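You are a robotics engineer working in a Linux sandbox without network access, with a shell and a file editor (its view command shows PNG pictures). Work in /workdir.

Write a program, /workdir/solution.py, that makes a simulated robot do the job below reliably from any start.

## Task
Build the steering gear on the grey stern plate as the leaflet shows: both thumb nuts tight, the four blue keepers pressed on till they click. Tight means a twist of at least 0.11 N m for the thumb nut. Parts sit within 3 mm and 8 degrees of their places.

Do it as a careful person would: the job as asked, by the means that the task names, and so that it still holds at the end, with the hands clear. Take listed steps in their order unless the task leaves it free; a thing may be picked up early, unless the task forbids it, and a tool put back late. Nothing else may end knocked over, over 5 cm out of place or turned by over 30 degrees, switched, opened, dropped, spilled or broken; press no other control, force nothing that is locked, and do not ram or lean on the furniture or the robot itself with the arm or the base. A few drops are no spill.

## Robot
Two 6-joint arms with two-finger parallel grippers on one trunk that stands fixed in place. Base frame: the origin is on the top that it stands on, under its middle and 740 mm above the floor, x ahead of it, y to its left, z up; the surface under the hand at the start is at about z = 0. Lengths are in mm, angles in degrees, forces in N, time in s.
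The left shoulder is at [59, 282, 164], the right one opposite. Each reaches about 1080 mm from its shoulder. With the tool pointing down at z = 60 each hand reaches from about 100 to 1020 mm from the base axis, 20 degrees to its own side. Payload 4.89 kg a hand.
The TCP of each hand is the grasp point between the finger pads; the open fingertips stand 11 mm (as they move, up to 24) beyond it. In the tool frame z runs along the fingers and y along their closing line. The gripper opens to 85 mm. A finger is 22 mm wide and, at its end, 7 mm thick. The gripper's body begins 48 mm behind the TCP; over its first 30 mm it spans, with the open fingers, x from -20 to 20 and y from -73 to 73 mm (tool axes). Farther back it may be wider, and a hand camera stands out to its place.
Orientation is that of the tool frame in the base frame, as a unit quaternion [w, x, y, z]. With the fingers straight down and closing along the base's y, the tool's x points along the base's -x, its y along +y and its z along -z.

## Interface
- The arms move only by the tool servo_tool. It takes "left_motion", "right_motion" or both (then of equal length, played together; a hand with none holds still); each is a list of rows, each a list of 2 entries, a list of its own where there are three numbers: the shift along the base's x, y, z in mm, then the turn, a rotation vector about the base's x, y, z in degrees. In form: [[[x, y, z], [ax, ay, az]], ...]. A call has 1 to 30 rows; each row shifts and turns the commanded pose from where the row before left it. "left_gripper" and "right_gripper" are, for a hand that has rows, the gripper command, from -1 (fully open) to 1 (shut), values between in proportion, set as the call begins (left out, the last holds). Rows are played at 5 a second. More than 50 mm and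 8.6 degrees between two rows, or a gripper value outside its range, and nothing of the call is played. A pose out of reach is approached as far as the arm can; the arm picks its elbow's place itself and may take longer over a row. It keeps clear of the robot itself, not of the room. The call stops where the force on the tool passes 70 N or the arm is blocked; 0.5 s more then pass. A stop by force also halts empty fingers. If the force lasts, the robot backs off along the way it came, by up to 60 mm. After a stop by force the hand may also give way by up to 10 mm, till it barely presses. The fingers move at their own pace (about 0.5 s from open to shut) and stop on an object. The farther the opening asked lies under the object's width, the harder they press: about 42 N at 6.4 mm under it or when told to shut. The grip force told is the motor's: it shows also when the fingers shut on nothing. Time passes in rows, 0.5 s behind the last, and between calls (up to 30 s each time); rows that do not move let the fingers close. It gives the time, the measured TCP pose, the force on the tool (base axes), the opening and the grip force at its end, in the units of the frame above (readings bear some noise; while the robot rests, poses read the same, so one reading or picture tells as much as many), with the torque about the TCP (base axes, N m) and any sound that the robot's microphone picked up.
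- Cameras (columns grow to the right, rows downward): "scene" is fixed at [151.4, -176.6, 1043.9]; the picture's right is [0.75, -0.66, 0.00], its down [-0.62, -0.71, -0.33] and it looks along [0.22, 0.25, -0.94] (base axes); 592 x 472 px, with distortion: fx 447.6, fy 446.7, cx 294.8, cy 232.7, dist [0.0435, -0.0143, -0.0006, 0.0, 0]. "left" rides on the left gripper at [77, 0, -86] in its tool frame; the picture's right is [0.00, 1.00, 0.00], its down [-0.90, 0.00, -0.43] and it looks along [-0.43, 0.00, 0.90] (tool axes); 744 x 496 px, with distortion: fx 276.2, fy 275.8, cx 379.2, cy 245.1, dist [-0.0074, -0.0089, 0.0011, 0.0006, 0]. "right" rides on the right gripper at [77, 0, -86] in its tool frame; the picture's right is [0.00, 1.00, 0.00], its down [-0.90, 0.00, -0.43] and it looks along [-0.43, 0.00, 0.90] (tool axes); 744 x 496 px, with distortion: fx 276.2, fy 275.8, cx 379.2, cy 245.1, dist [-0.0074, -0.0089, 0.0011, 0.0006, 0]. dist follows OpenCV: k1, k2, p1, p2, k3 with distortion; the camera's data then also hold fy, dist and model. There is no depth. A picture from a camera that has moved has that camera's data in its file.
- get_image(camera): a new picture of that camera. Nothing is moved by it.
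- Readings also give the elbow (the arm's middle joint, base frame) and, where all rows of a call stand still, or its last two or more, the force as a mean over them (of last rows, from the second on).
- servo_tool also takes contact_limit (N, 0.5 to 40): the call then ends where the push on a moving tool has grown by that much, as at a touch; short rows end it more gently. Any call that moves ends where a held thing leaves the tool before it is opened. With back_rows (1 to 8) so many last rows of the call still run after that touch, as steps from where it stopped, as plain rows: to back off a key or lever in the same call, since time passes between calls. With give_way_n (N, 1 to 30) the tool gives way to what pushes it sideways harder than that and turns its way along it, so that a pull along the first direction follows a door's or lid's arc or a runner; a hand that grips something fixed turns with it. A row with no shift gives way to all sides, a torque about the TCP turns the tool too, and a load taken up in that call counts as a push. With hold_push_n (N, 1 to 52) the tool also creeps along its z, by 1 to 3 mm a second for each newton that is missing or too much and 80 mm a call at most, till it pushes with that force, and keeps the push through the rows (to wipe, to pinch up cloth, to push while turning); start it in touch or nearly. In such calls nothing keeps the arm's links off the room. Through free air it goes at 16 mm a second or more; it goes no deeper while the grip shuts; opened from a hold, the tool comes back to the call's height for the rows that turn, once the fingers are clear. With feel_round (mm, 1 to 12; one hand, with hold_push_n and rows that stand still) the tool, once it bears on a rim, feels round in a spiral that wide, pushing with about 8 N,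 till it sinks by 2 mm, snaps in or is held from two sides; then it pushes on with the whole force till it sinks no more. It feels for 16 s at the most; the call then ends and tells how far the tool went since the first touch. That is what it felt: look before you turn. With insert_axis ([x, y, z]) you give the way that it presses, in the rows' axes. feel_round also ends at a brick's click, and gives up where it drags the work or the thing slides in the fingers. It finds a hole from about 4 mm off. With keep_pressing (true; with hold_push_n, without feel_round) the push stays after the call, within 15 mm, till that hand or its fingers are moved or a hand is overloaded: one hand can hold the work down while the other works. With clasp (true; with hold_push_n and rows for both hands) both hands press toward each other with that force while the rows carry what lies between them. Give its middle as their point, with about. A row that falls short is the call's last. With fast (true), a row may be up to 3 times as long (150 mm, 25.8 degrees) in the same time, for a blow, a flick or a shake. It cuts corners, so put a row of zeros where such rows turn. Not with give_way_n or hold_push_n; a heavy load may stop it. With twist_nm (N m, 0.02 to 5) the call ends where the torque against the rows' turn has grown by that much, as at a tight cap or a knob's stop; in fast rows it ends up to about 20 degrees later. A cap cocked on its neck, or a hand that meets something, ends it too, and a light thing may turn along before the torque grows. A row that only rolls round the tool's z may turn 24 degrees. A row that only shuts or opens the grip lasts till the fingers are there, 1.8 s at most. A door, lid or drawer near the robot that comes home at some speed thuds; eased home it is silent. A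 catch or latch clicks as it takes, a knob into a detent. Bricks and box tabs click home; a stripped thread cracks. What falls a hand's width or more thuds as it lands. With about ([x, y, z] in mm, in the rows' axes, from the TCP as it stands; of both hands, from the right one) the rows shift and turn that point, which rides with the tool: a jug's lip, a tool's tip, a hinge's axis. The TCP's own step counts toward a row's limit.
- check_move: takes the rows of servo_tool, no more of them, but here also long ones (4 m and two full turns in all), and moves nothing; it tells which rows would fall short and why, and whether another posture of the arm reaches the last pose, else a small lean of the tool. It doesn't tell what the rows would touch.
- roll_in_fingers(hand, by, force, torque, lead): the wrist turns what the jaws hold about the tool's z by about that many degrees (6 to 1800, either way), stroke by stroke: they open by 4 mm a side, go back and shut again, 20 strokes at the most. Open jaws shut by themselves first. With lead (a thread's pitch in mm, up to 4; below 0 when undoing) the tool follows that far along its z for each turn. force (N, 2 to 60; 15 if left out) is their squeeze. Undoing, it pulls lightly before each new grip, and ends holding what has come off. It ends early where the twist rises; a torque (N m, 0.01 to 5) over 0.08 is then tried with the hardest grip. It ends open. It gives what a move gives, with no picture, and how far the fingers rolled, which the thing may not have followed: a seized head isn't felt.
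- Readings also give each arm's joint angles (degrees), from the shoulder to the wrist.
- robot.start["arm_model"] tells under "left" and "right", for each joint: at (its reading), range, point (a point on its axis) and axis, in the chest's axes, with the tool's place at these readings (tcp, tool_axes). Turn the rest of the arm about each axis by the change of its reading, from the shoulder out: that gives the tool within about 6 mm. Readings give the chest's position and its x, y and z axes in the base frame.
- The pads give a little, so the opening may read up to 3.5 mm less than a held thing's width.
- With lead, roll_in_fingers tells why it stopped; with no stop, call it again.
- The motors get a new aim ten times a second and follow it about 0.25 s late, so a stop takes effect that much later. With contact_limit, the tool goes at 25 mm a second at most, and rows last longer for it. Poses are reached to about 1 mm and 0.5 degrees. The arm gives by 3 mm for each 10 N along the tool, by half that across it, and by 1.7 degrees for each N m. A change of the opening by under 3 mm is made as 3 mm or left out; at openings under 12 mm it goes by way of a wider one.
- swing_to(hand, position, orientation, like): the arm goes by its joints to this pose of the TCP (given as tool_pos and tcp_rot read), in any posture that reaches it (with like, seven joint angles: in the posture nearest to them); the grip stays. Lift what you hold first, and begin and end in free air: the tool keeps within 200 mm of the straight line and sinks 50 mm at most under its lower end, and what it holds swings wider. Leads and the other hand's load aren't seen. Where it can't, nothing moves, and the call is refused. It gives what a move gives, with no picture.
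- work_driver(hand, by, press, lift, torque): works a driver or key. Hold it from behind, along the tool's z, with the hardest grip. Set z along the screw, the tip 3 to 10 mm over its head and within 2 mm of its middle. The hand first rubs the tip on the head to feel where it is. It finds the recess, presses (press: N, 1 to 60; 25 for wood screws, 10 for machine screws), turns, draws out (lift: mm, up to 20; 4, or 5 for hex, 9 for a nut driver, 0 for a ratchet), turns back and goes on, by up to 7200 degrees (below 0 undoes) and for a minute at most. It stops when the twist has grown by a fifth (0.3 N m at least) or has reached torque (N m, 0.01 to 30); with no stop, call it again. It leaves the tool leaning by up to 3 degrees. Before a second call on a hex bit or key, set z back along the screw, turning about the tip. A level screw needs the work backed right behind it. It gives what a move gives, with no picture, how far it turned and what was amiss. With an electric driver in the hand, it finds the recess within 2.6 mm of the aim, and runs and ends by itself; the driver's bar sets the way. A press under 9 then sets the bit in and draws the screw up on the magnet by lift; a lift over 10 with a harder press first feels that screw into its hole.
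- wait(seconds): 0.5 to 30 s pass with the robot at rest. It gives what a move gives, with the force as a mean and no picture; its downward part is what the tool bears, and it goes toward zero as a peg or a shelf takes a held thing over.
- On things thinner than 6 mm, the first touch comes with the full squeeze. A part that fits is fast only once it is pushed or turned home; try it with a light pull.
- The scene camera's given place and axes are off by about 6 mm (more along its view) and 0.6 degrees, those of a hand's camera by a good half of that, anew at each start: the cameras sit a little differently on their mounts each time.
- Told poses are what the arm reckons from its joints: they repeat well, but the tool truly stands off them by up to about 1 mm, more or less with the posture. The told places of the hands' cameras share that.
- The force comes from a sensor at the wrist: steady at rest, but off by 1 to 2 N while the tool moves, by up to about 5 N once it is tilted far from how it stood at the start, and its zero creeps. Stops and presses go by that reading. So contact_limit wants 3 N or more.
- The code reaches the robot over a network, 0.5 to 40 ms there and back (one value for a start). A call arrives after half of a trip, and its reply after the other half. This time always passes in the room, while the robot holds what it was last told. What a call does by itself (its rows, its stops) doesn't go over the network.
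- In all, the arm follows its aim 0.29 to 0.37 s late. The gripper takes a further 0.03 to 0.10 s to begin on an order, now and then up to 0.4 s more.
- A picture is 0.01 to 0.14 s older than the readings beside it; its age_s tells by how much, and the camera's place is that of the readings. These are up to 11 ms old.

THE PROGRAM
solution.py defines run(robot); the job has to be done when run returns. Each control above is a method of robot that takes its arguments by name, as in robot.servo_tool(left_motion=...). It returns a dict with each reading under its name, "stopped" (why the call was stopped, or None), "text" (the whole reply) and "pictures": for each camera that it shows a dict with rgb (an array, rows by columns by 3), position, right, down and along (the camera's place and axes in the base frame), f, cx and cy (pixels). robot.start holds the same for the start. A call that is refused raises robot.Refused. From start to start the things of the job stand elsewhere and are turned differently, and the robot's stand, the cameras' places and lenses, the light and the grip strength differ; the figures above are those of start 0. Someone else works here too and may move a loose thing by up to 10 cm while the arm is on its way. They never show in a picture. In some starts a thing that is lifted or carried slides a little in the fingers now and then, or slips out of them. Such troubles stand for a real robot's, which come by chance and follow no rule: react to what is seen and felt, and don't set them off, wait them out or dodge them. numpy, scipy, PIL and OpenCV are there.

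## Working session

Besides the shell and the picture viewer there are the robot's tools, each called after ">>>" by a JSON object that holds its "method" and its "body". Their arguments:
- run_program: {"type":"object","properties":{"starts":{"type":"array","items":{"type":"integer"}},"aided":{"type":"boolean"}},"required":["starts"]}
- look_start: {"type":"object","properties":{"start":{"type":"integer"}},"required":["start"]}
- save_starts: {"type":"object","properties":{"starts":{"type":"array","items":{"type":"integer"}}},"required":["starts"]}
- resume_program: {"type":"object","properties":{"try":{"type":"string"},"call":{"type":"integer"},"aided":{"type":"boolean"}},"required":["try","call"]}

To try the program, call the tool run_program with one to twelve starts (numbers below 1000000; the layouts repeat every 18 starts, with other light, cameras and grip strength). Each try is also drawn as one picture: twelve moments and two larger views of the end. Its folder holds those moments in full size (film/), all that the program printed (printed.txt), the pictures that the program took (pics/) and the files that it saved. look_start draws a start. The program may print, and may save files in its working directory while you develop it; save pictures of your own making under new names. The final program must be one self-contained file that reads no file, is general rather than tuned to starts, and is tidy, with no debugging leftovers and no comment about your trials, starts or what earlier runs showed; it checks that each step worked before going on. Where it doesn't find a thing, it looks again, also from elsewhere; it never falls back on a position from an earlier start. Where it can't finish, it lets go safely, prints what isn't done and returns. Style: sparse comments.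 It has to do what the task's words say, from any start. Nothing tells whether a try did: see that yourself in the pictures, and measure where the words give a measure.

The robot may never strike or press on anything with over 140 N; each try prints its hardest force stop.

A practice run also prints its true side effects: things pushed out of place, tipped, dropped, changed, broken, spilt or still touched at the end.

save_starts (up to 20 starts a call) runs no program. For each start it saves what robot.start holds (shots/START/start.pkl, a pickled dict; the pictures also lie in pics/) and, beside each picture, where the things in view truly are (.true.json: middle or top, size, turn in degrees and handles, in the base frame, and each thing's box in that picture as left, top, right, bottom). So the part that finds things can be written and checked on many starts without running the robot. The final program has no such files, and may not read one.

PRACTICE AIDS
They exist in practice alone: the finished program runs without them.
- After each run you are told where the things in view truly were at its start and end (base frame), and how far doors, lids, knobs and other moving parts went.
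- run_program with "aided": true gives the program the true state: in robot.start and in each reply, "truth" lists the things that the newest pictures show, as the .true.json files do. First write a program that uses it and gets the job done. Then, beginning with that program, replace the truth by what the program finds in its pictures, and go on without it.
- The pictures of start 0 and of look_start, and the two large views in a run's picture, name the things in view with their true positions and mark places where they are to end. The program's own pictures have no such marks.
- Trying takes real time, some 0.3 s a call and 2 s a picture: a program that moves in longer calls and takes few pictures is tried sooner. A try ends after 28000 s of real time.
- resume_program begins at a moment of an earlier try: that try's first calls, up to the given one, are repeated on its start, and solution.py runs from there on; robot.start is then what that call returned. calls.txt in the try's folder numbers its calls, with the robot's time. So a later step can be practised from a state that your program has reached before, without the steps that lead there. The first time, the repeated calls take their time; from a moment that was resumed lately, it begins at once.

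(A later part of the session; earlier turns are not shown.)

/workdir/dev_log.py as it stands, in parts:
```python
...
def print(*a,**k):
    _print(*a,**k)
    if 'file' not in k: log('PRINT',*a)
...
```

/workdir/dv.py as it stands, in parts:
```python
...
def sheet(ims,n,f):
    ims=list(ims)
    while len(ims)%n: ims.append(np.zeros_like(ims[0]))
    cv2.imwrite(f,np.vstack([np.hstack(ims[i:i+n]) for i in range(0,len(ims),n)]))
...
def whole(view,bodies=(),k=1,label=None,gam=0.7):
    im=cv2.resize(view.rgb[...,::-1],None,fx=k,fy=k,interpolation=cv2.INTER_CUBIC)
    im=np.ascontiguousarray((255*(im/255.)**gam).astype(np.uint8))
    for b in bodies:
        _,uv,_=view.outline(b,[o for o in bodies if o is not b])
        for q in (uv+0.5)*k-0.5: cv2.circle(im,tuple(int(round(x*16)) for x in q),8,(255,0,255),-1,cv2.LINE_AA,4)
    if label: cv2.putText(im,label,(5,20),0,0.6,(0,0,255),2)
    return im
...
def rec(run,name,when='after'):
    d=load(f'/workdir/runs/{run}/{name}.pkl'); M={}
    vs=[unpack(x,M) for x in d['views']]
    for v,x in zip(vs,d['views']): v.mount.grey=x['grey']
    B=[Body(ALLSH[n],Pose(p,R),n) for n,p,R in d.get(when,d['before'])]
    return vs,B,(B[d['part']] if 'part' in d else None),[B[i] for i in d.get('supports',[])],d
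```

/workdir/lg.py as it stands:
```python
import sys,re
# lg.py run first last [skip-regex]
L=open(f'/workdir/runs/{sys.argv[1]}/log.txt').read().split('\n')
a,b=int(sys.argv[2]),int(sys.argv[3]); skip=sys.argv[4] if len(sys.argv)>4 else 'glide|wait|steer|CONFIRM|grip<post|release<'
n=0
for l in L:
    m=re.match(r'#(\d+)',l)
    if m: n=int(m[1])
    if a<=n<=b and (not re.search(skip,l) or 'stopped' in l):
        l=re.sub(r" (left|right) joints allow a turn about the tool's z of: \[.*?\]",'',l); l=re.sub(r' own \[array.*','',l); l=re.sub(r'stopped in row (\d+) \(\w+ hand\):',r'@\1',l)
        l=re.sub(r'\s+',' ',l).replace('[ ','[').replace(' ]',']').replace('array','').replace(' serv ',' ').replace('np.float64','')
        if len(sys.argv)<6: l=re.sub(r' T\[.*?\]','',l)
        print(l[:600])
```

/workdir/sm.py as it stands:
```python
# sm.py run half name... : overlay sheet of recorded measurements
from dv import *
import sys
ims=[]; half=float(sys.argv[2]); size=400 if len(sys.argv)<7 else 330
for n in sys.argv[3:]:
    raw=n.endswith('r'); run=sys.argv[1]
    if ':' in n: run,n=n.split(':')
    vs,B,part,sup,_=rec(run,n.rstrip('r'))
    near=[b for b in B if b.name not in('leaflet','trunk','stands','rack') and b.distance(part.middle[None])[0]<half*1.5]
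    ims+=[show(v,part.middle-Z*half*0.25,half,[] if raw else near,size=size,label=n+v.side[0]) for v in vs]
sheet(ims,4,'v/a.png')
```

```bash
cd /workdir && ls runs | tail -12; python3 lg.py 015_start7 400 560 'wait|steer<|CONFIRM|grip<post|release<|glide<steer' | cut -c1-260 | head -90
```

```text
012_start0
013_start0
014_start0
014_start1
015_start0
015_start1
015_start15
015_start3
015_start4
015_start7
016_start7
017_start7
#401 609s r glide<travel p[-49.5 -329.53 164.33] F[-0.3 -0.2 -0.7] g31.6/0.0 
#405 614s r glide<travel p[-49.39 -291.53 165.06] F[-0.7 -0.3 -0.9] g31.6/0.1 
#409 618s r glide<travel p[-11.8 -291.34 164.49] F[-0.7 0.5 0.2] g31.6/0.1 
FIND 4 {'nut': 1} [('nut', 0.85, ([-32., -310., 11.]), 2)]
PICK nut at [-32.8 -309.89 -0.31] right lean 2/0 score 0.89 tip [0. 0. 11.] to [-100. 81. 52.] cpu 94
#412 622s r grip<pick p[-11.8 -291.34 164.59] F[-0.6 0.6 0.3] g31.6/0.1 
#414 627s r glide<travel p[-28.23 -310.85 124.55] F[-0.5 0.3 0.2] g31.6/0.0 
#415 628s r glide<pick p[-28.03 -310.85 124.65] F[-0.4 0.1 0.2] g31.6/0.0 
#418 630s r glide<pick p[-29.9 -310.21 65.76] F[-0.3 0.2 0.5] g31.6/0.0 
#421 632s r glide<pick p[-29.92 -310.4 60.16] F[-0.5 -0.1 0.4] g31.6/0.1 
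#422 634s r feel<pick p[-30.63 -310.39 37.36] F[-0.6 0.1 0.4] g31.3/0.0 
#423 635s r feel<pick p[-30.55 -310.28 33.26] F[-0.5 0.2 0.6] g31.3/0.1 
#424 636s r grip<pick p[-30.75 -310.48 33.16] F[-0.3 0.3 0.9] g20.3/44.6 
#425 638s r glide<pick p[-30.62 -310.39 39.16] F[-0.3 -0.2 -0.6] g20.3/44.7 
#426 639s r glide<pick p[-31.48 -310.71 69.07] F[-0.3 0. -0.8] g20.3/44.8 
#428 643s r glide<travel p[-99.59 80.98 112.98] F[-0.9 0.2 0.] g20.3/44.9 
#431 652s l glide<travel p[-68.27 130.7 526.23] F[0.1 -0.1 1.] g20.3/0.1 
#432 655s l glide<travel p[-65.3 185.82 134.86] F[3.2 -0.2 -2.1] g20.3/0.0 
MEASURE m19 nut 0.83 at [-99.51 82.09 79.84] moved [0.44 1.33 1.52] [2.41 -2.39 -0.25] tilt 3.4 sup []
#437 659s r glide<line_up p[-98.35 81.19 100.07] F[-0.6 0. 0.1] g20.3/44.9 
MEASURE m20 nut 0.82 at [-99.67 80.2 66.91] moved [-0.11 -0.22 -0.15] [-0.11 -0.19 -0.] tilt 0.4 sup []
#444 666s r feel<tap_in p[-98.88 81.6 93.08] F[-0.3 0.3 0.] g20.3/44.8 
#445 668s r feel<screw p[-98.49 81.6 90.08] F[-0.2 -0.2 0.6] g20.3/45.1 @6 TOUCH
#447 672s l glide<travel p[127.68 367.25 340.92] F[0.8 -0.5 0.3] g20.3/0.1 
#448 673s r grip<screw p[-98.49 81.6 89.98] F[-0.6 0. 0.3] g31.3/0.1 
#449 674s r glide<screw p[-99.38 80.4 91.28] F[-0.1 0.4 -0.1] g31.3/0.1 
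#450 676s r roll<screw p[-99.49 80.5 91.08] F[-0.4 0. -0.1] g31.3/0.1 
#451 680s r roll<screw p[-99.19 81. 90.58] F[-0.6 0. 3.1] g21.5/9.2 
#452 683s r roll<screw p[-99.69 81.3 90.68] F[-0.3 0.3 -0.1] g31.3/0.0 
#453 688s r roll<screw p[-99.39 81.3 89.68] F[0. 0. 0.1] g20.9/2.1 
#454 691s r roll<screw p[-99.39 81.4 90.48] F[-0.9 0. 0.1] g30.7/0.1 
#455 693s r roll<screw p[-99.29 80.9 90.28] F[-0.5 0.2 -0.1] g20.3/2.1 @5 the held thing left the tool
#456 695s r roll<screw p[-99.49 81. 91.08] F[-0.2 0.1 -0.1] g31.3/0.0 
#457 701s r roll<screw p[-99.49 81.1 91.08] F[-0.9 -0.2 0.4] g22.0/45.1 
#458 703s r roll<screw p[-99.49 81. 90.88] F[-0.3 0. -0.2] g30.7/0.1 
#459 707s r roll<screw p[-99.39 80.9 90.38] F[-0.4 -0.2 0.5] g21.5/6.0 
#460 710s r roll<screw p[-99.19 81. 91.08] F[-0.6 0.3 0.2] g31.3/0.1 
#461 716s r roll<screw p[-99.29 81. 89.98] F[-0.1 0.7 0.3] g20.9/1.4 
#462 719s r roll<screw p[-99.29 81.3 90.38] F[-0.5 0.1 0.] g30.4/0.0 
#463 722s r roll<screw p[-99.29 81. 89.88] F[-0.6 0.3 0.2] g21.2/6.3 
#464 725s r roll<screw p[-99.19 81.1 90.68] F[-0.4 0. -0.1] g30.7/0.0 
#465 729s r roll<screw p[-99.19 81. 90.08] F[-0.2 0.6 0.1] g22.0/7.1 
#466 733s r roll<screw p[-99.19 81.1 90.78] F[-0.6 0.1 0.] g30.4/0.2 
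#467 737s r roll<screw p[-99.19 81.1 90.08] F[-0.3 0.5 0.4] g21.2/6.2 
#468 740s r roll<screw p[-99.19 81.1 90.88] F[0. -0.1 0.2] g30.7/0.1 
#469 744s r roll<screw p[-99.39 81.3 89.88] F[-0.1 0.5 0.2] g20.3/2.3 
#470 747s r roll<screw p[-99.39 81.2 90.48] F[-0.4 0.2 0.1] g31.3/0.1 
#471 750s r roll<screw p[-99.39 81. 89.98] F[-0.4 0.6 0.5] g22.0/11.1 @11 the held thing left the tool
#472 754s r roll<screw p[-99.39 81. 90.38] F[-0.3 -0.1 0.1] g31.6/0.1 
#473 755s r roll<screw p[-99.49 80.8 91.18] F[-0.4 0.2 0.1] g20.3/44.8 @4 the torque grew by the amount asked
#474 756s r roll<screw p[-99.49 80.8 91.08] F[-0.4 0.1 0.] g31.6/0.1 
#475 758s r roll<screw p[-99.49 80.8 91.18] F[-0.7 0.3 -0.1] g20.3/45.0 @4 the torque grew by the amount asked
#476 759s r roll<screw p[-99.49 80.8 91.08] F[-0.7 0. 0.2] g31.6/0.0 
#477 760s r roll<screw p[-99.59 80.8 91.18] F[-0.8 0. -0.3] g20.3/45.0 @4 the torque grew by the amount asked
#478 762s r roll<screw p[-99.59 80.8 91.08] F[-0.2 -0.1 -0.1] g31.6/0.1 
#479 763s r roll<screw p[-99.59 80.8 91.18] F[-0.6 0.2 0.3] g20.3/44.5 @5 the torque grew by the amount asked
#480 764s r fit_part<build p[-99.59 80.8 91.18] F[-0.4 0.1 0.3] g20.3/44.7 
#481 765s r grip<release p[-99.59 80.8 91.08] F[-0.3 0. 0.] g31.3/0.0 
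MEASURE m21 nut 0.91 at [-101.76 81.62 47.98] moved [-1.74 0.62 -4.03] [1.13 -0.41 -0.] tilt 1.2 sup []
PRINT nut 0.91 4.43 1.2 -4.03
PICK bush at [146.8 -284.38 -1.25] right lean 1/0 score 0.80 tip [0. 0. 20.3] to [0. 50. 35.6] cpu 98
#488 772s r grip<pick p[-99.22 80.77 126.38] F[-0.6 0.2 -0.6] g28.4/0.0 
#490 779s r glide<travel p[133.68 -217.24 133.69] F[-0.6 0.6 -0.5] g28.4/0.1 
#491 781s r glide<travel p[149.04 -284.3 132.76] F[-0.7 0.7 -0.1] g28.4/0.0 
#492 782s r glide<pick p[148.94 -284. 132.76] F[-0.7 0.8 0.] g28.4/0.1 
#495 784s r glide<pick p[148.58 -284.76 74.36] F[-0.3 0.4 0.6] g28.4/0.0 
#498 786s r glide<pick p[148.55 -284.65 68.36] F[-0.5 0.4 0.6] g28.4/0.0 
#499 788s r feel<pick p[148.55 -284.83 45.66] F[-0.6 0.3 0.2] g28.4/0.1 
#500 789s r feel<pick p[148.33 -284.83 41.37] F[-0.7 0.1 0.3] g28.4/0.0 
#501 790s r grip<pick p[148.33 -284.83 41.47] F[-0.5 0.1 0.7] g18.8/44.8 
#502 792s r glide<pick p[148.36 -284.84 47.67] F[-0.4 0. -0.8] g18.8/44.8 
#503 793s r glide<pick p[148.3 -284.86 78.17] F[-0.1 0. -1.1] g18.8/45.3 
#505 797s r glide<travel p[0.39 50.44 111.7] F[-0.1 0.2 0.1] g18.8/44.8 
#508 803s l glide<travel p[5.74 160.4 129.31] F[3.5 -0.9 -0.9] g20.3/0.1 
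MEASURE m24 bush 0.88 at [0.1 49.96 69.84] moved [-0.02 -0.37 2.51] [0.5 -1.5 -0.17] tilt 1.5 sup []
#513 806s r glide<line_up p[1.73 50.25 98.19] F[-0.5 0.4 0.1] g18.8/45.0 
MEASURE m25 bush 0.89 at [0.36 49.92 56.44] moved [0.01 0.28 0.18] [-0.39 0.23 0.01] tilt 0.4 sup []
#520 814s r feel<tap_in p[0.9 49.65 91.3] F[-0.4 -0.1 0.1] g18.8/44.8 
#521 816s r feel<push_home p[0.84 49.46 79.2] F[-0.5 0.1 0.3] g18.8/44.9 
#522 817s r feel<push_home p[0.94 49.66 78.3] F[-0.7 0.2 0.7] g18.8/44.3 
#523 820s r feel<push_home p[0.94 49.76 78.3] F[-0.2 0.3 1.3] g18.8/44.4 @9 TOUCH
#524 820s r fit_part<build p[0.94 49.76 78.3] F[-0.3 0.2 0.7] g18.8/44.7 
#525 821s r grip<release p[0.94 49.76 78.2] F[-0.3 0.4 0.3] g27.5/0.0 
MEASURE m26 bush 0.87 at [-0.51 49.49 35.52] moved [-0.51 -0.51 -0.08] [-0.04 0.37 -0.07] tilt 0.4 sup []
PRINT bush 0.87 0.73 0.4 -0.08
PICK bush at [-152.9 19.79 0.17] left lean 0/0 score 0.78 tip [0. 0. 20.3] to [0. -50. 35.6] cpu 102
#532 828s l grip<pick p[5.84 160.6 129.21] F[3.4 -0.9 -1.1] g28.4/0.2 
#534 831s r glide<travel p[-75.43 -120.54 340.52] F[-0.1 0.3 -0.3] g27.5/0.1 
#536 836s l glide<travel p[-152.57 19.39 135.63] F[-0.2 0. 0.5] g28.4/0.0 
#537 837s l glide<pick p[-152.67 19.49 134.43] F[0.1 0.1 0.3] g28.4/0.1 
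```

```bash
cd /workdir && python3 lg.py 015_start15 0 400 'wait|steer<|grip<post|release<|glide<steer|glide<travel' | cut -c1-330 | head -70; ls runs/015_start15; cat runs/015_start15/printed.txt
```

```text
#1 1s l glide<find_fixtures p[559.7 42.2 329.7] F[0.2 -0.1 -0.6] g85.1/0.0 
#2 2s r glide<find_fixtures p[475.4 -413.3 332.3] F[0.2 0. -0.2] g85.1/0.0 
FIND 22 {'drag link': 1, 'tie bar': 1, 'red tiller': 1, 'green tiller': 1, 'servo': 1, 'bush': 2, 'keeper': 4, 'horn': 1, 'nut': 2} [('drag', 0.84, ([84., 1., 15.]), 5), ('tie ', 0.85, ([164., -55., 2.]), 2), ('red ', 0.73, ([-155., 5., 9.]), 81), ('gree', 0.77, ([-54., -98., 12.]), 109), ('serv', 0.75, ([-164., -163., 31.]), 0)
PICK servo at [-164.18 -163.1 -0.55] left lean 0/0 score 1.07 tip [0. 0. 23.] to [-100. 40. 12.] cpu 65
#127 163s l grip<pick p[-208.08 192.95 195.51] F[0.7 0. -0.2] g38.7/0.0 
#132 170s l glide<pick p[-163.31 -162.6 135.47] F[0.2 0.7 -0.1] g38.7/0.1 
CONFIRM gree 0.80/409 d1.9 *serv 0.84/371 d0.3 horn 0.91/242 d0.3
#135 173s l glide<pick p[-163.38 -162.76 76.87] F[0.2 0. 0.] g38.7/0.1 
CONFIRM gree 0.82/405 d2.0 *serv 0.84/356 d0.7 horn 0.87/93 d0.2
#138 175s l glide<pick p[-163.09 -162.95 72.27] F[0.1 0. 0.1] g38.7/0.0 
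#139 177s l feel<pick p[-164.01 -163.44 49.77] F[-0.1 0.5 -0.1] g38.7/0.1 
#140 178s l feel<pick p[-163.72 -163.23 45.37] F[-0.1 0. -0.1] g38.7/0.0 
#141 180s l grip<pick p[-163.72 -163.23 45.67] F[-0.1 -0.2 0.6] g30.1/33.1 
#142 181s l glide<pick p[-163.51 -163.24 51.07] F[-0.7 0. -2.] g30.1/32.7 
#143 182s l glide<pick p[-163.27 -163.26 81.57] F[0.1 0.2 -1.1] g0.0/26.7 @3 the held thing left the tool
PRINT the left arm didn't arrive: @3 the held thing left the tool; the commanded pose is now the measured one
#145 184s l grip<recover p[-163.37 -163.26 81.47] F[-0.1 0.1 -1.1] g38.7/0.0 
#146 186s l recover<build p[-163.49 -163.02 150.07] F[0. 0. -0.7] g38.7/0.0 
#148 188s r recover<build p[91.67 -308.45 419.88] F[1.6 0.7 -1.3] g85.1/0.1 
FIND 4 {'servo': 1} []
FIND 12 {'servo': 1} []
FIND 12 {'servo': 1} []
FIND 12 {'servo': 1} []
PRINT no servo is in sight
#335 439s l recover<build p[-215.49 196.01 195.22] F[0.5 -0.3 -0.1] g38.7/0.0 
#337 441s r recover<build p[-250.9 -301.68 235.63] F[1.2 0.2 -0.4] g85.1/0.1 
FIND 12 {'servo': 1} []
c01.pkl
c02.pkl
calls.txt
f03.pkl
f04.pkl
f05.pkl
f06.pkl
f07.pkl
f08.pkl
f09.pkl
film
film.png
log.txt
pics
printed.txt
solution.py
the left arm didn't arrive: stopped in row 3 (left hand): the held thing left the tool; the commanded pose is now the measured one
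no servo is in sight
no servo is in sight
calls 504 time 649.1 cpu 151
```

```bash
cd /workdir && grep -n "PICK\|PRINT" runs/015_start7/log.txt | cut -c1-200; cat > t11.py <<'E'
from dv import *
vs,B,_,_,d=rec('015_start15','f03')
ims=[whole(v,[b for b in B if b.name in('plate','trunk','horn','green tiller')]) for v in vs]
sheet(ims,2,'v/a.png')
print(d['low'],d['high'],d['wanted'])
E
OMP_NUM_THREADS=1 python3 t11.py | tail -3
```

```text
59:PICK servo at [-134.7  -407.98    0.31] left lean 0/0 score 0.99 tip [ 0.  0. 23.] to [-100.   40.   12.] cpu 69
76:PRINT the left arm didn't arrive: stopped in row 5 (left hand): the held thing left the tool; the commanded pose is now the measured one
95:PICK servo at [-184.61 -383.14    0.55] left lean 0/0 score 0.96 tip [ 0.  0. 23.] to [-100.   40.   12.] cpu 75
144:PRINT servo 0.82 0.29 0.3 0.23
145:PICK nut at [-221.03  -84.28    0.2 ] right lean 1/0 score 0.89 tip [ 0.  0. 11.] to [-100.   -1.   52.] cpu 80
247:PRINT nut 0.82 0.55 1.6 -0.35
248:PICK nut at [-121.07 -241.15    9.16] left lean 37/50 score 0.04 tip [-1.94  0.   12.76] to [ -30.92 -310.59    2.67] cpu 83
284:PICK nut at [ -32.8  -309.89   -0.31] right lean 2/0 score 0.89 tip [ 0.  0. 11.] to [-100.   81.   52.] cpu 94
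354:PRINT nut 0.91 4.43 1.2 -4.03
355:PICK bush at [ 146.8  -284.38   -1.25] right lean 1/0 score 0.80 tip [ 0.   0.  20.3] to [ 0.  50.  35.6] cpu 98
394:PRINT bush 0.87 0.73 0.4 -0.08
395:PICK bush at [-152.9    19.79    0.17] left lean 0/0 score 0.78 tip [ 0.   0.  20.3] to [  0.  -50.   35.6] cpu 102
434:PRINT bush 0.82 0.35 1.2 0.23
435:PICK red tiller at [147.48 150.06   6.56] left lean 40/50 score -0.28 tip [ 0.    2.16 10.71] to [-0.2  49.48 64.  ] cpu 105
527:PRINT the red tiller doesn't go in
549:PICK red tiller at [148.74 157.66   6.44] left lean 50/40 score -0.09 tip [0.   4.07 7.52] to [-0.18 49.48 64.  ] cpu 113
588:PRINT red tiller 0.84 0.25 0.5 -0.08
589:PICK green tiller at [ -26.8  -118.8    30.68] right lean 10/10 score 0.82 tip [-1.    0.    3.22] to [ -0.06 -50.31  64.  ] cpu 118
630:PRINT green tiller 0.83 0.49 3.2 0.35
631:PICK horn at [  55.04 -281.13   -0.58] right lean 1/0 score 0.90 tip [0.  0.  5.7] to [-99.95  26.08  64.  ] cpu 122
669:PRINT horn 0.91 0.16 1.1 -0.11
670:PICK tie bar at [167.58   3.97  -0.18] left lean 1/0 score 0.56 tip [0. 0. 0.] to [-40.87  -0.68  68.5 ] cpu 126
714:PRINT tie bar 0.94 0.72 1.4 -0.5
715:PICK drag link at [89.8   1.28 12.13] right lean 2/0 score 0.73 tip [-10.   0.  -1.] to [-70.47 -12.79  68.5 ] cpu 129
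757:PRINT drag link 0.91 1.58 2.2 -1.56
758:PICK keeper at [237.05 210.12  -0.76] left lean 2/0 score 0.89 tip [0.  0.  3.6] to [-40.55  49.77  73.22] cpu 133
810:PRINT keeper 0.34 5.27 0.3 -3.93
811:PICK keeper at [ 124.61 -176.84   -0.89] right lean 0/0 score 0.86 tip [0.  0.  3.6] to [-41.64 -49.81  73.15] cpu 137
864:PRINT keeper 0.9 0.86 2.2 -0.74
865:PICK keeper at [127.56 -70.69  -0.52] left lean 1/0 score 0.85 tip [0.  0.  3.6] to [-71.8  -48.49  73.29] cpu 140
920:PRINT keeper 0.87 1.72 1.6 -1.68
921:PICK keeper at [-166.81 -244.28    0.84] left lean 1/0 score 0.82 tip [0.  0.  3.6] to [-69.44  25.77  73.34] cpu 143
973:PRINT keeper 0.45 2.62 1.0 0.78
[   5.73 -290.95    1.5 ] [305.73   9.05  92.  ] {'servo': 1}
```

View /workdir/v/a.png

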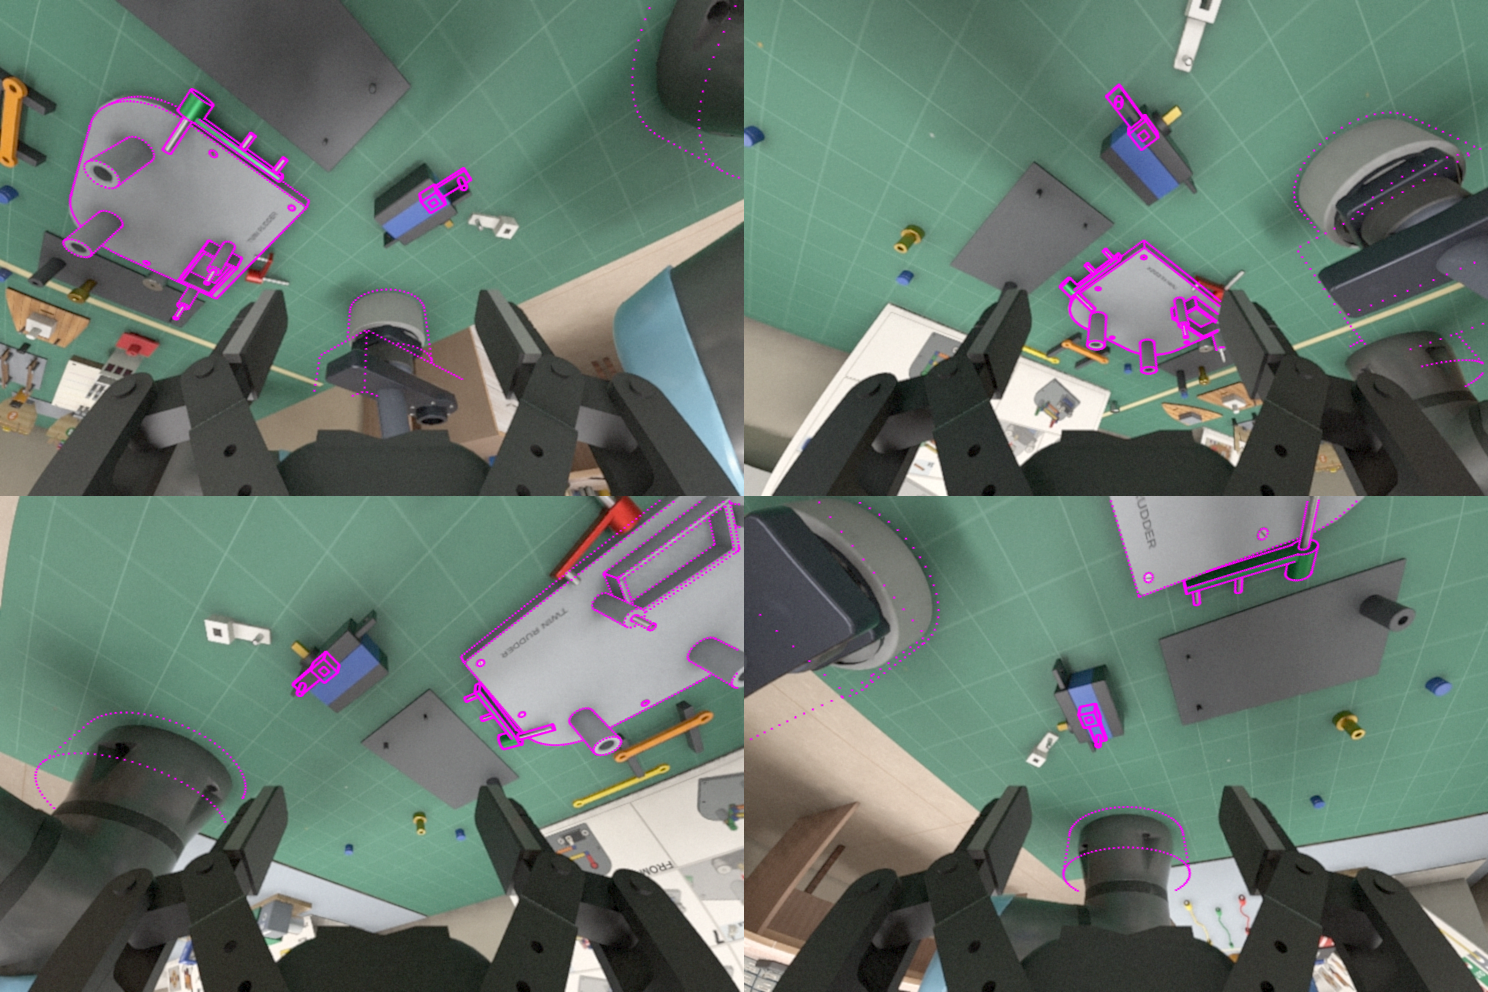

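```bash
cd /workdir && sed -n 435,590p runs/015_start7/log.txt | grep -v "wait\|glide<travel\|CONFIRM" | sed -e 's/ \(left\|right\) joints allow.*//' -e 's/  */ /g' -e 's/own \[array.*//' | cut -c1-220 | awk 'NR<34 || NR>78'
```

```text
PICK red tiller at [147.48 150.06 6.56] left lean 40/50 score -0.28 tip [ 0. 2.16 10.71] to [-0.2 49.48 64. ] cpu 105
#578 884s l serv grip<pick p[ 0.12 -52.4 114.28] F[0. 0. 0.2] T[ 0. -0.02 -0.01] g24.9/0.1 
#581 890s l serv glide<pick p[ 71.92 112.8 96.08] F[-0.4 -0.4 2.5] T[-0.05 0.16 0. ] g24.9/0.0 
#584 892s l serv glide<pick p[105.76 129.32 49.13] F[-0.7 -0.5 3.6] T[-0.07 0.2 0.01] g24.9/0.1 
#587 894s l serv glide<pick p[107.74 131.53 45.13] F[-0.9 -0.8 2.8] T[-0.01 0.12 0.02] g24.9/0.0 
#588 896s l serv feel<pick p[121.34 137.78 27.37] F[-1.2 -0.3 3.5] T[-0.09 0.15 -0.03] g24.9/0.0 
#589 898s l serv feel<pick p[123.93 138.19 26.46] F[-1.1 -0.8 3.4] T[-0.05 0.15 0.01] g24.9/0.1 stopped in row 4 (left hand): TOUCH
#590 898s l serv pick<pick p[122.53 137.68 26.46] F[-0.9 -0.6 3.5] T[-0.06 0.19 0. ] g24.9/0.1 
#591 899s l serv grip<pick p[122.53 137.68 26.36] F[-0.7 -0.6 3.2] T[-0.06 0.19 0. ] g15.9/45.1 
#592 901s l serv glide<pick p[122.66 137.78 32.56] F[-1.1 -0.7 2.1] T[-0.01 0.06 0. ] g15.9/44.4 
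#593 902s l serv glide<pick p[122.8 137.95 62.46] F[-0.4 -0.3 2. ] T[-0.04 0.12 -0.02] g15.9/45.1 
#596 909s r serv grip<post_watcher p[ 61.66 -143.12 128.07] F[-1.6 0.4 1.4] T[-0.06 -0.32 0.02] g19.7/0.1 
MEASURE m34 red tiller 0.66 at [ 1.37 49.15 111.28] moved [ 1.21 -0.6 0.78] [-1.8 -0.06 -5.6 ] tilt 1.9 sup [(array([-0.36, 49.16, 35.78]), '')] 
#603 914s l serv glide<line_up p[ -3.73 70.68 127.49] F[ 2.9 -1.4 1.8] T[ 0.35 0.33 -0.28] g15.9/44.9 
MEASURE m35 red tiller 0.66 at [ 0.17 49.18 99.39] moved [ 0.45 0.41 -0.18] [ 0.36 0.06 -0. ] tilt 0.3 sup [(array([-0.34, 49.25, 35.72]), '')] 
#608 918s l serv glide<steer p[ -3.54 70.78 126.09] F[ 2.3 -1.3 1.8] T[ 0.33 0.3 -0.24] g15.9/44.3 
#609 920s l serv glide<steer p[ -4.44 71.28 125.79] F[ 2.3 -1.9 1.9] T[ 0.39 0.27 -0.24] g15.9/44.6 
#610 922s l serv feel<tap_in p[ -4.05 71.18 123.79] F[ 2.4 -1.4 2.3] T[ 0.29 0.25 -0.24] g15.9/44.9 stopped in row 7 (left hand): TOUCH
#611 923s l serv tap_in<enter p[ -4.44 71.18 126.19] F[ 1.3 -1.9 1.5] T[ 0.36 0.18 -0.15] g15.9/44.6 
#612 924s l serv glide<steer p[ -3.44 70.88 125.99] F[ 1.8 -1.6 1.9] T[ 0.37 0.24 -0.18] g15.9/44.6 
#613 926s l serv feel<tap_in p[ -3.15 70.98 123.79] F[ 2.4 -1.5 2.2] T[ 0.31 0.3 -0.24] g15.9/44.5 stopped in row 8 (left hand): TOUCH
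#614 927s l serv tap_in<enter p[ -3.14 71.18 126.49] F[ 2.2 -1.6 0.8] T[ 0.26 0.28 -0.22] g15.9/44.6 
#615 929s l serv glide<steer p[ -3.74 71.68 126.29] F[ 1.9 -1.7 1.6] T[ 0.36 0.25 -0.19] g15.9/44.7 
#616 931s l serv feel<tap_in p[ -3.56 71.88 123.59] F[ 2.3 -1.7 2.5] T[ 0.37 0.26 -0.24] g15.9/44.9 stopped in row 8 (left hand): TOUCH
#617 932s l serv tap_in<enter p[ -3.84 71.88 126.19] F[ 2. -1.7 1.6] T[ 0.34 0.25 -0.22] g15.9/45.3 
#618 933s l serv glide<steer p[ -4.14 70.98 125.99] F[ 2. -2.2 1.7] T[ 0.4 0.26 -0.2 ] g15.9/44.6 
#619 935s l serv glide<steer p[ -3.85 71.88 125.79] F[ 2.1 -1.5 1.3] T[ 0.3 0.26 -0.22] g15.9/44.4 
#620 937s l serv feel<tap_in p[ -3.56 72.08 123.79] F[ 2. -1.3 2.3] T[ 0.28 0.24 -0.2 ] g15.9/44.4 stopped in row 8 (left hand): TOUCH
#621 938s l serv tap_in<enter p[ -3.75 71.88 125.79] F[ 2. -1.8 1.6] T[ 0.35 0.25 -0.21] g15.9/44.3 
#622 940s l serv glide<steer p[ -4.54 71.48 125.99] F[ 1.7 -1.6 1.5] T[ 0.33 0.23 -0.18] g15.9/45.0 
#623 941s l serv glide<steer p[ -4.64 70.78 125.59] F[ 1.8 -2. 1.4] T[ 0.34 0.26 -0.18] g15.9/45.0 
#624 943s l serv feel<tap_in p[ -4.55 70.88 123.49] F[ 1.8 -1.9 2.5] T[ 0.34 0.23 -0.19] g15.9/44.7 stopped in row 8 (left hand): TOUCH
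#625 944s l serv tap_in<enter p[ -4.54 70.98 125.99] F[ 1.7 -2. 1.4] T[ 0.37 0.22 -0.2 ] g15.9/44.8 
#671 1014s l serv glide<steer p[ -3.14 70.68 125.99] F[ 2. -1.5 1.6] T[ 0.35 0.26 -0.23] g15.9/44.7 
#672 1016s l serv feel<tap_in p[ -3.15 70.68 123.59] F[ 2.2 -1.5 2.9] T[ 0.36 0.26 -0.22] g15.9/45.0 stopped in row 8 (left hand): TOUCH
#673 1017s l serv tap_in<enter p[ -3.24 70.68 125.49] F[ 2.2 -1.6 1.6] T[ 0.36 0.29 -0.22] g15.9/44.4 
PRINT the red tiller doesn't go in
#675 1020s l serv recover<build p[ -3.33 70.86 150.29] F[ 2.5 -2.1 1.5] T[ 0.39 0.3 -0.3 ] g15.9/44.9 
#677 1022s r serv recover<build p[ 8.88 -36.17 149.9 ] F[-1.4 0.7 0.2] T[-0.04 -0.17 0.02] g19.7/0.0 
#688 1033s l serv feel<lay_down p[136.61 131.31 40.29] F[-0.2 0.2 1.4] T[-0.14 0.01 -0.02] g15.9/45.5 
#689 1036s l serv feel<lay_down p[136.36 131.32 28.9 ] F[-0.9 0.3 1.5] T[-0.09 -0.08 -0.1 ] g15.9/44.6 stopped in row 14 (left hand): TOUCH
#690 1037s l serv lay_down<set_aside p[136.46 131.42 28.9 ] F[-0.9 0.5 1.1] T[-0.1 -0.08 -0.11] g15.9/44.5 
#691 1038s l serv grip<release p[136.36 131.42 28.8 ] F[-0.9 0.6 1.2] T[-0.13 -0.09 -0.1 ] g25.2/0.0 
#692 1039s l serv release<lay_down p[133.32 123.8 38.2 ] F[-1.1 1. 1.1] T[-0.17 -0.1 -0.18] g25.2/0.0 
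#693 1040s l serv release<lay_down p[126.14 109.87 55.33] F[-0.6 0.8 0.7] T[-0.13 -0.06 -0.12] g25.2/0.0 
FIND 4 {'red tiller': 1} [('red ', 0.78, array([132., 171., 6.]), 90)]
PICK red tiller at [148.74 157.66 6.44] left lean 50/40 score -0.09 tip [0. 4.07 7.52] to [-0.18 49.48 64. ] cpu 113
#710 1063s l serv grip<pick p[152.73 150.25 164.04] F[-0.1 0.5 -0.7] T[-0.05 -0.02 -0.01] g25.2/0.0 
#714 1077s l serv glide<pick p[117.08 68.92 84.44] F[-0.7 0.3 1. ] T[-0.1 -0.07 -0.1 ] g25.2/0.1 
#717 1079s l serv glide<pick p[131.69 110.09 45.2 ] F[-0.4 0.4 0.8] T[-0.09 -0.1 -0.08] g25.2/0.0 
#720 1081s l serv glide<pick p[133.57 113.8 41.89] F[-0.7 0.4 2.1] T[-0.22 -0.07 -0.12] g25.2/0.1 
#721 1083s l serv feel<pick p[139.05 130.12 26.58] F[-0.8 0.3 1.3] T[-0.13 -0.09 -0.11] g25.2/0.2 
#722 1085s l serv feel<pick p[140.34 132.13 24.78] F[-0.9 -0.2 1.9] T[-0.14 -0.07 -0.11] g25.2/0.0 stopped in row 4 (left hand): TOUCH
#723 1086s l serv pick<pick p[140.34 132.23 24.78] F[-1.2 -0.1 1.8] T[-0.16 -0.1 -0.13] g25.2/0.0 
#724 1087s l serv grip<pick p[140.44 132.13 24.88] F[-0.8 0. 2.3] T[-0.11 -0.13 -0.14] g15.9/44.4 
#725 1088s l serv glide<pick p[140.27 132.12 30.88] F[-0.3 0.3 0.7] T[-0.09 -0.05 -0.09] g15.9/44.8 
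#726 1089s l serv glide<pick p[140.01 132.1 61.18] F[-0.7 0.7 0.2] T[-0.08 -0.1 -0.16] g15.9/45.3 
#729 1096s r serv grip<post_watcher p[ 37.73 -222.75 340.22] F[-0.6 0.3 -0.4] T[-0.03 -0.08 -0.02] g19.7/0.0 
MEASURE m39 red tiller 0.85 at [ 1.5 51.99 111.08] moved [1.32 3.07 0.22] [-0.47 0.57 -0.42] tilt 0.7 sup [(array([-0.27, 49.34, 35.6 ]), '')] 
#736 1104s l serv glide<line_up p[ -1.93 66.58 126.08] F[ 1.8 -1. 1.3] T[ 0.24 0.24 -0.16] g15.9/44.6 
MEASURE m40 red tiller 0.82 at [-0.25 49.16 99.51] moved [-0.06 -0.05 0.06] [0.06 0.08 0.26] tilt 0.2 sup [(array([-0.21, 49.31, 35.57]), '')] 
#741 1108s l serv glide<steer p[ -1.74 66.99 124.88] F[ 1.6 -1.7 1.3] T[ 0.32 0.21 -0.16] g15.9/44.5 
#742 1110s l serv glide<steer p[ -1.54 66.69 124.38] F[ 1.6 -1.2 1. ] T[ 0.22 0.21 -0.18] g15.9/44.7 
#743 1112s l serv feel<tap_in p[ -1.46 66.69 118.98] F[ 2. -1. 1.5] T[ 0.26 0.25 -0.21] g15.9/44.7 
#744 1117s l serv feel<push_home p[-1.29 66.51 91.77] F[ 1.9 -1.3 1.8] T[ 0.35 0.26 -0.18] g15.9/45.0 
#745 1118s l serv feel<push_home p[-1.49 66.41 90.57] F[ 2.2 -0.7 2.3] T[ 0.27 0.27 -0.21] g15.9/45.1 stopped in row 6 (left hand): TOUCH
#746 1119s l serv fit_part<build p[-1.49 66.41 90.57] F[ 2. -0.6 1.7] T[ 0.22 0.25 -0.2 ] g15.9/44.9 
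#747 1120s l serv grip<release p[-1.49 66.41 90.57] F[ 2.1 -0.8 1.5] T[ 0.24 0.26 -0.2 ] g25.2/0.1 
#748 1121s l serv release<fit_part p[-1.47 73.91 99.78] F[ 1.9 -1.7 0.9] T[ 0.28 0.26 -0.19] g25.2/0.1 
#749 1122s l serv release<fit_part p[ -2.23 88.99 117.4 ] F[ 1.9 -1.5 1. ] T[ 0.26 0.24 -0.2 ] g25.2/0.2 
MEASURE m41 red tiller 0.84 at [-0.03 48.91 63.92] moved [ 0.08 -0.51 -0.08] [-0.11 -0.06 -0.51] tilt 0.1 sup [(array([-0.38, 48.97, 35.64]), '')] 
PRINT red tiller 0.84 0.25 0.5 -0.08
PICK green tiller at [ -26.8 -118.8 30.68] right lean 10/10 score 0.82 tip [-1. 0. 3.22] to [ -0.06 -50.31 64. ] cpu 118
#754 1128s r serv grip<pick p[-14.46 -41.12 137.9 ] F[-2. 0. 0.6] T[-0.01 -0.24 -0.1 ] g24.9/0.0 
```

```bash
cd /workdir && OMP_NUM_THREADS=1 python3 sm.py 015_start7 55 m34 m35 m35r m40 | tail -3
```

```text
(no output)
```

View /workdir/v/a.png

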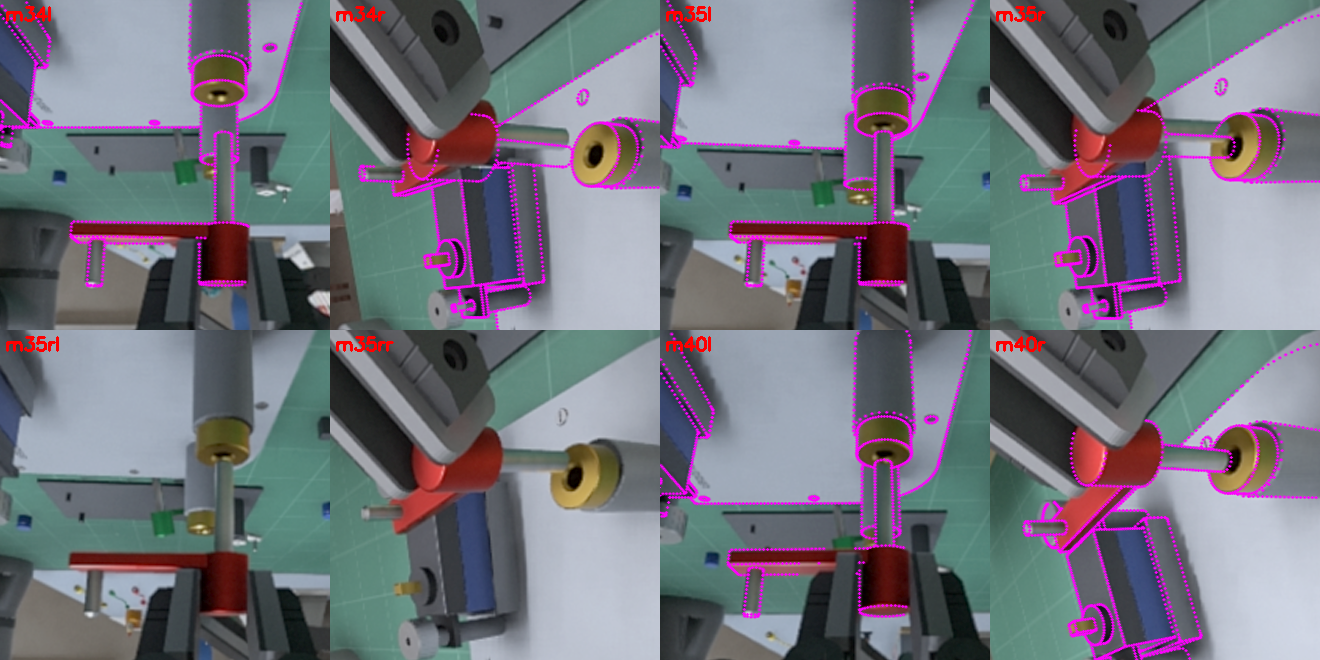

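```bash
cd /workdir && grep "MEASURE" runs/017_start7/log.txt | sed -e 's/  */ /g' -e 's/own \[array.*//' -e 's/array//g' | cut -c1-250 | tail -12; ls runs/017_start7 runs/017_start7/film; python3 lg.py 015_start7 466 481 'xxx' T | cut -c1-200
```

```text
MEASURE m15 keeper 0.92 at [-72.03 -49.58 71.81] moved [-0.31 0.34 -2.48] [ 0.83 -2.76 0.02] tilt 2.9 sup [(([ -0.88, -50.11, 64.29]), np.float64(-0.2))] 
MEASURE m18 keeper 0.88 at [-69.27 27.6 97.99] moved [-0.07 1.44 0.55] [-0.12 -0.07 0. ] tilt 0.1 sup [(([-99.95, 25.85, 64.3 ]), np.float64(-0.4))] 
MEASURE m19 keeper 0.86 at [-69.72 25.33 86.42] moved [-0.1 0.02 -0.06] [ 0.31 0.43 -0. ] tilt 0.5 sup [(([-100.01, 25.83, 64.3 ]), np.float64(-0.1))] 
MEASURE m20 keeper 0.91 at [-69.22 25.27 74.24] moved [ 0.05 -0.41 -0.1 ] [0.95 1.91 0. ] tilt 2.1 sup [(([-100.04, 25.84, 64.26]), np.float64(-0.8))] 
MEASURE m21 keeper 0.91 at [-40.31 49.62 74.59] moved [0.06 0.05 0.52] [ 0.38 -0.45 -0.03] tilt 2.0 sup [(([-0.44, 48.96, 63.46]), np.float64(0.2))] 
MEASURE m22 keeper 0.94 at [-40.71 49.49 73.47] moved [-0.4 -0.14 -1.12] [ 0.11 -0.14 -0.02] tilt 2.2 sup [(([-0.72, 49. , 63.48]), np.float64(0.7))] 
MEASURE m23 keeper 0.88 at [-41.97 -50.24 73.25] moved [-0.11 0.11 -0.34] [ 0.18 -0.71 0.24] tilt 3.1 sup [(([ -0.9 , -49.7 , 63.81]), np.float64(0.1))] 
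MEASURE m24 keeper 0.9 at [-41.79 -50.28 72.27] moved [ 0.18 -0.04 -0.98] [ 0.16 -0.45 0.2 ] tilt 3.6 sup [(([ -1.11, -49.84, 63.78]), np.float64(0.3))] 
MEASURE m25 keeper 0.94 at [-71.77 -50.29 71.57] moved [ 0.26 -0.71 -0.24] [-0.74 -1.16 -0.84] tilt 3.9 sup [(([ -1.06, -49.83, 63.89]), np.float64(0.4))] 
MEASURE m26 keeper 0.95 at [-71.4 -50.56 70.54] moved [ 0.38 -0.27 -1.03] [-0.12 -0.51 -0.15] tilt 4.4 sup [(([ -1.06, -49.82, 63.93]), np.float64(0.6))] 
MEASURE m27 keeper 0.89 at [-68.77 25.45 74.21] moved [ 0.45 0.18 -0.02] [-0.21 0.17 0.15] tilt 2.2 sup [(([-100.09, 25.75, 64.65]), np.float64(-0.1))] 
MEASURE m28 keeper 0.93 at [-69.23 25.71 74.29] moved [-0.47 0.27 0.08] [ 0.29 -1.23 -0.42] tilt 1.3 sup [(([-99.81, 25.72, 64.15]), np.float64(-0.0))] 
runs/017_start7:
c01.pkl
c02.pkl
c06.pkl
c07.pkl
c11.pkl
c12.pkl
c16.pkl
c17.pkl
calls.txt
film
film.png
log.txt
m03.pkl
m04.pkl
m05.pkl
m08.pkl
m09.pkl
m10.pkl
m13.pkl
m14.pkl
m15.pkl
m18.pkl
m19.pkl
m20.pkl
m21.pkl
m22.pkl
m23.pkl
m24.pkl
m25.pkl
m26.pkl
m27.pkl
m28.pkl
p0.pkl
p1.pkl
p2.pkl
p3.pkl
pics
printed.txt
solution.py

runs/017_start7/film:
00_1382s.png
01_1382s.png
02_1455s.png
03_1455s.png
04_1532s.png
05_1532s.png
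06_1613s.png
07_1613s.png
08_1699s.png
09_1699s.png
10_1788s.png
11_1788s.png
#466 733s r roll<screw p[-99.19 81.1 90.78] F[-0.6 0.1 0.] T[0.01 -0.08 -0.01] g30.4/0.2 
#467 737s r roll<screw p[-99.19 81.1 90.08] F[-0.3 0.5 0.4] T[-0.05 -0.07 0.02] g21.2/6.2 
#468 740s r roll<screw p[-99.19 81.1 90.88] F[0. -0.1 0.2] T[0.03 0.01 -0.01] g30.7/0.1 
#469 744s r roll<screw p[-99.39 81.3 89.88] F[-0.1 0.5 0.2] T[0.01 -0.06 0.03] g20.3/2.3 
#470 747s r roll<screw p[-99.39 81.2 90.48] F[-0.4 0.2 0.1] T[-0.01 -0.07 0.] g31.3/0.1 
#471 750s r roll<screw p[-99.39 81. 89.98] F[-0.4 0.6 0.5] T[-0.04 -0.02 0.06] g22.0/11.1 @11 the held thing left the tool
#472 754s r roll<screw p[-99.39 81. 90.38] F[-0.3 -0.1 0.1] T[0.03 -0.05 -0.01] g31.6/0.1 
#473 755s r roll<screw p[-99.49 80.8 91.18] F[-0.4 0.2 0.1] T[0. -0.02 -0.12] g20.3/44.8 @4 the torque grew by the amount asked
#474 756s r roll<screw p[-99.49 80.8 91.08] F[-0.4 0.1 0.] T[0. -0.06 -0.01] g31.6/0.1 
#475 758s r roll<screw p[-99.49 80.8 91.18] F[-0.7 0.3 -0.1] T[-0.01 -0.09 -0.11] g20.3/45.0 @4 the torque grew by the amount asked
#476 759s r roll<screw p[-99.49 80.8 91.08] F[-0.7 0. 0.2] T[0.02 -0.09 0.01] g31.6/0.0 
#477 760s r roll<screw p[-99.59 80.8 91.18] F[-0.8 0. -0.3] T[0.04 -0.08 -0.09] g20.3/45.0 @4 the torque grew by the amount asked
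#478 762s r roll<screw p[-99.59 80.8 91.08] F[-0.2 -0.1 -0.1] T[0.02 -0.03 0.] g31.6/0.1 
#479 763s r roll<screw p[-99.59 80.8 91.18] F[-0.6 0.2 0.3] T[0.02 -0.04 -0.14] g20.3/44.5 @5 the torque grew by the amount asked
#480 764s r fit_part<build p[-99.59 80.8 91.18] F[-0.4 0.1 0.3] T[0.01 -0.05 -0.04] g20.3/44.7 
#481 765s r grip<release p[-99.59 80.8 91.08] F[-0.3 0. 0.] T[0.02 -0.04 -0.01] g31.3/0.0 
```

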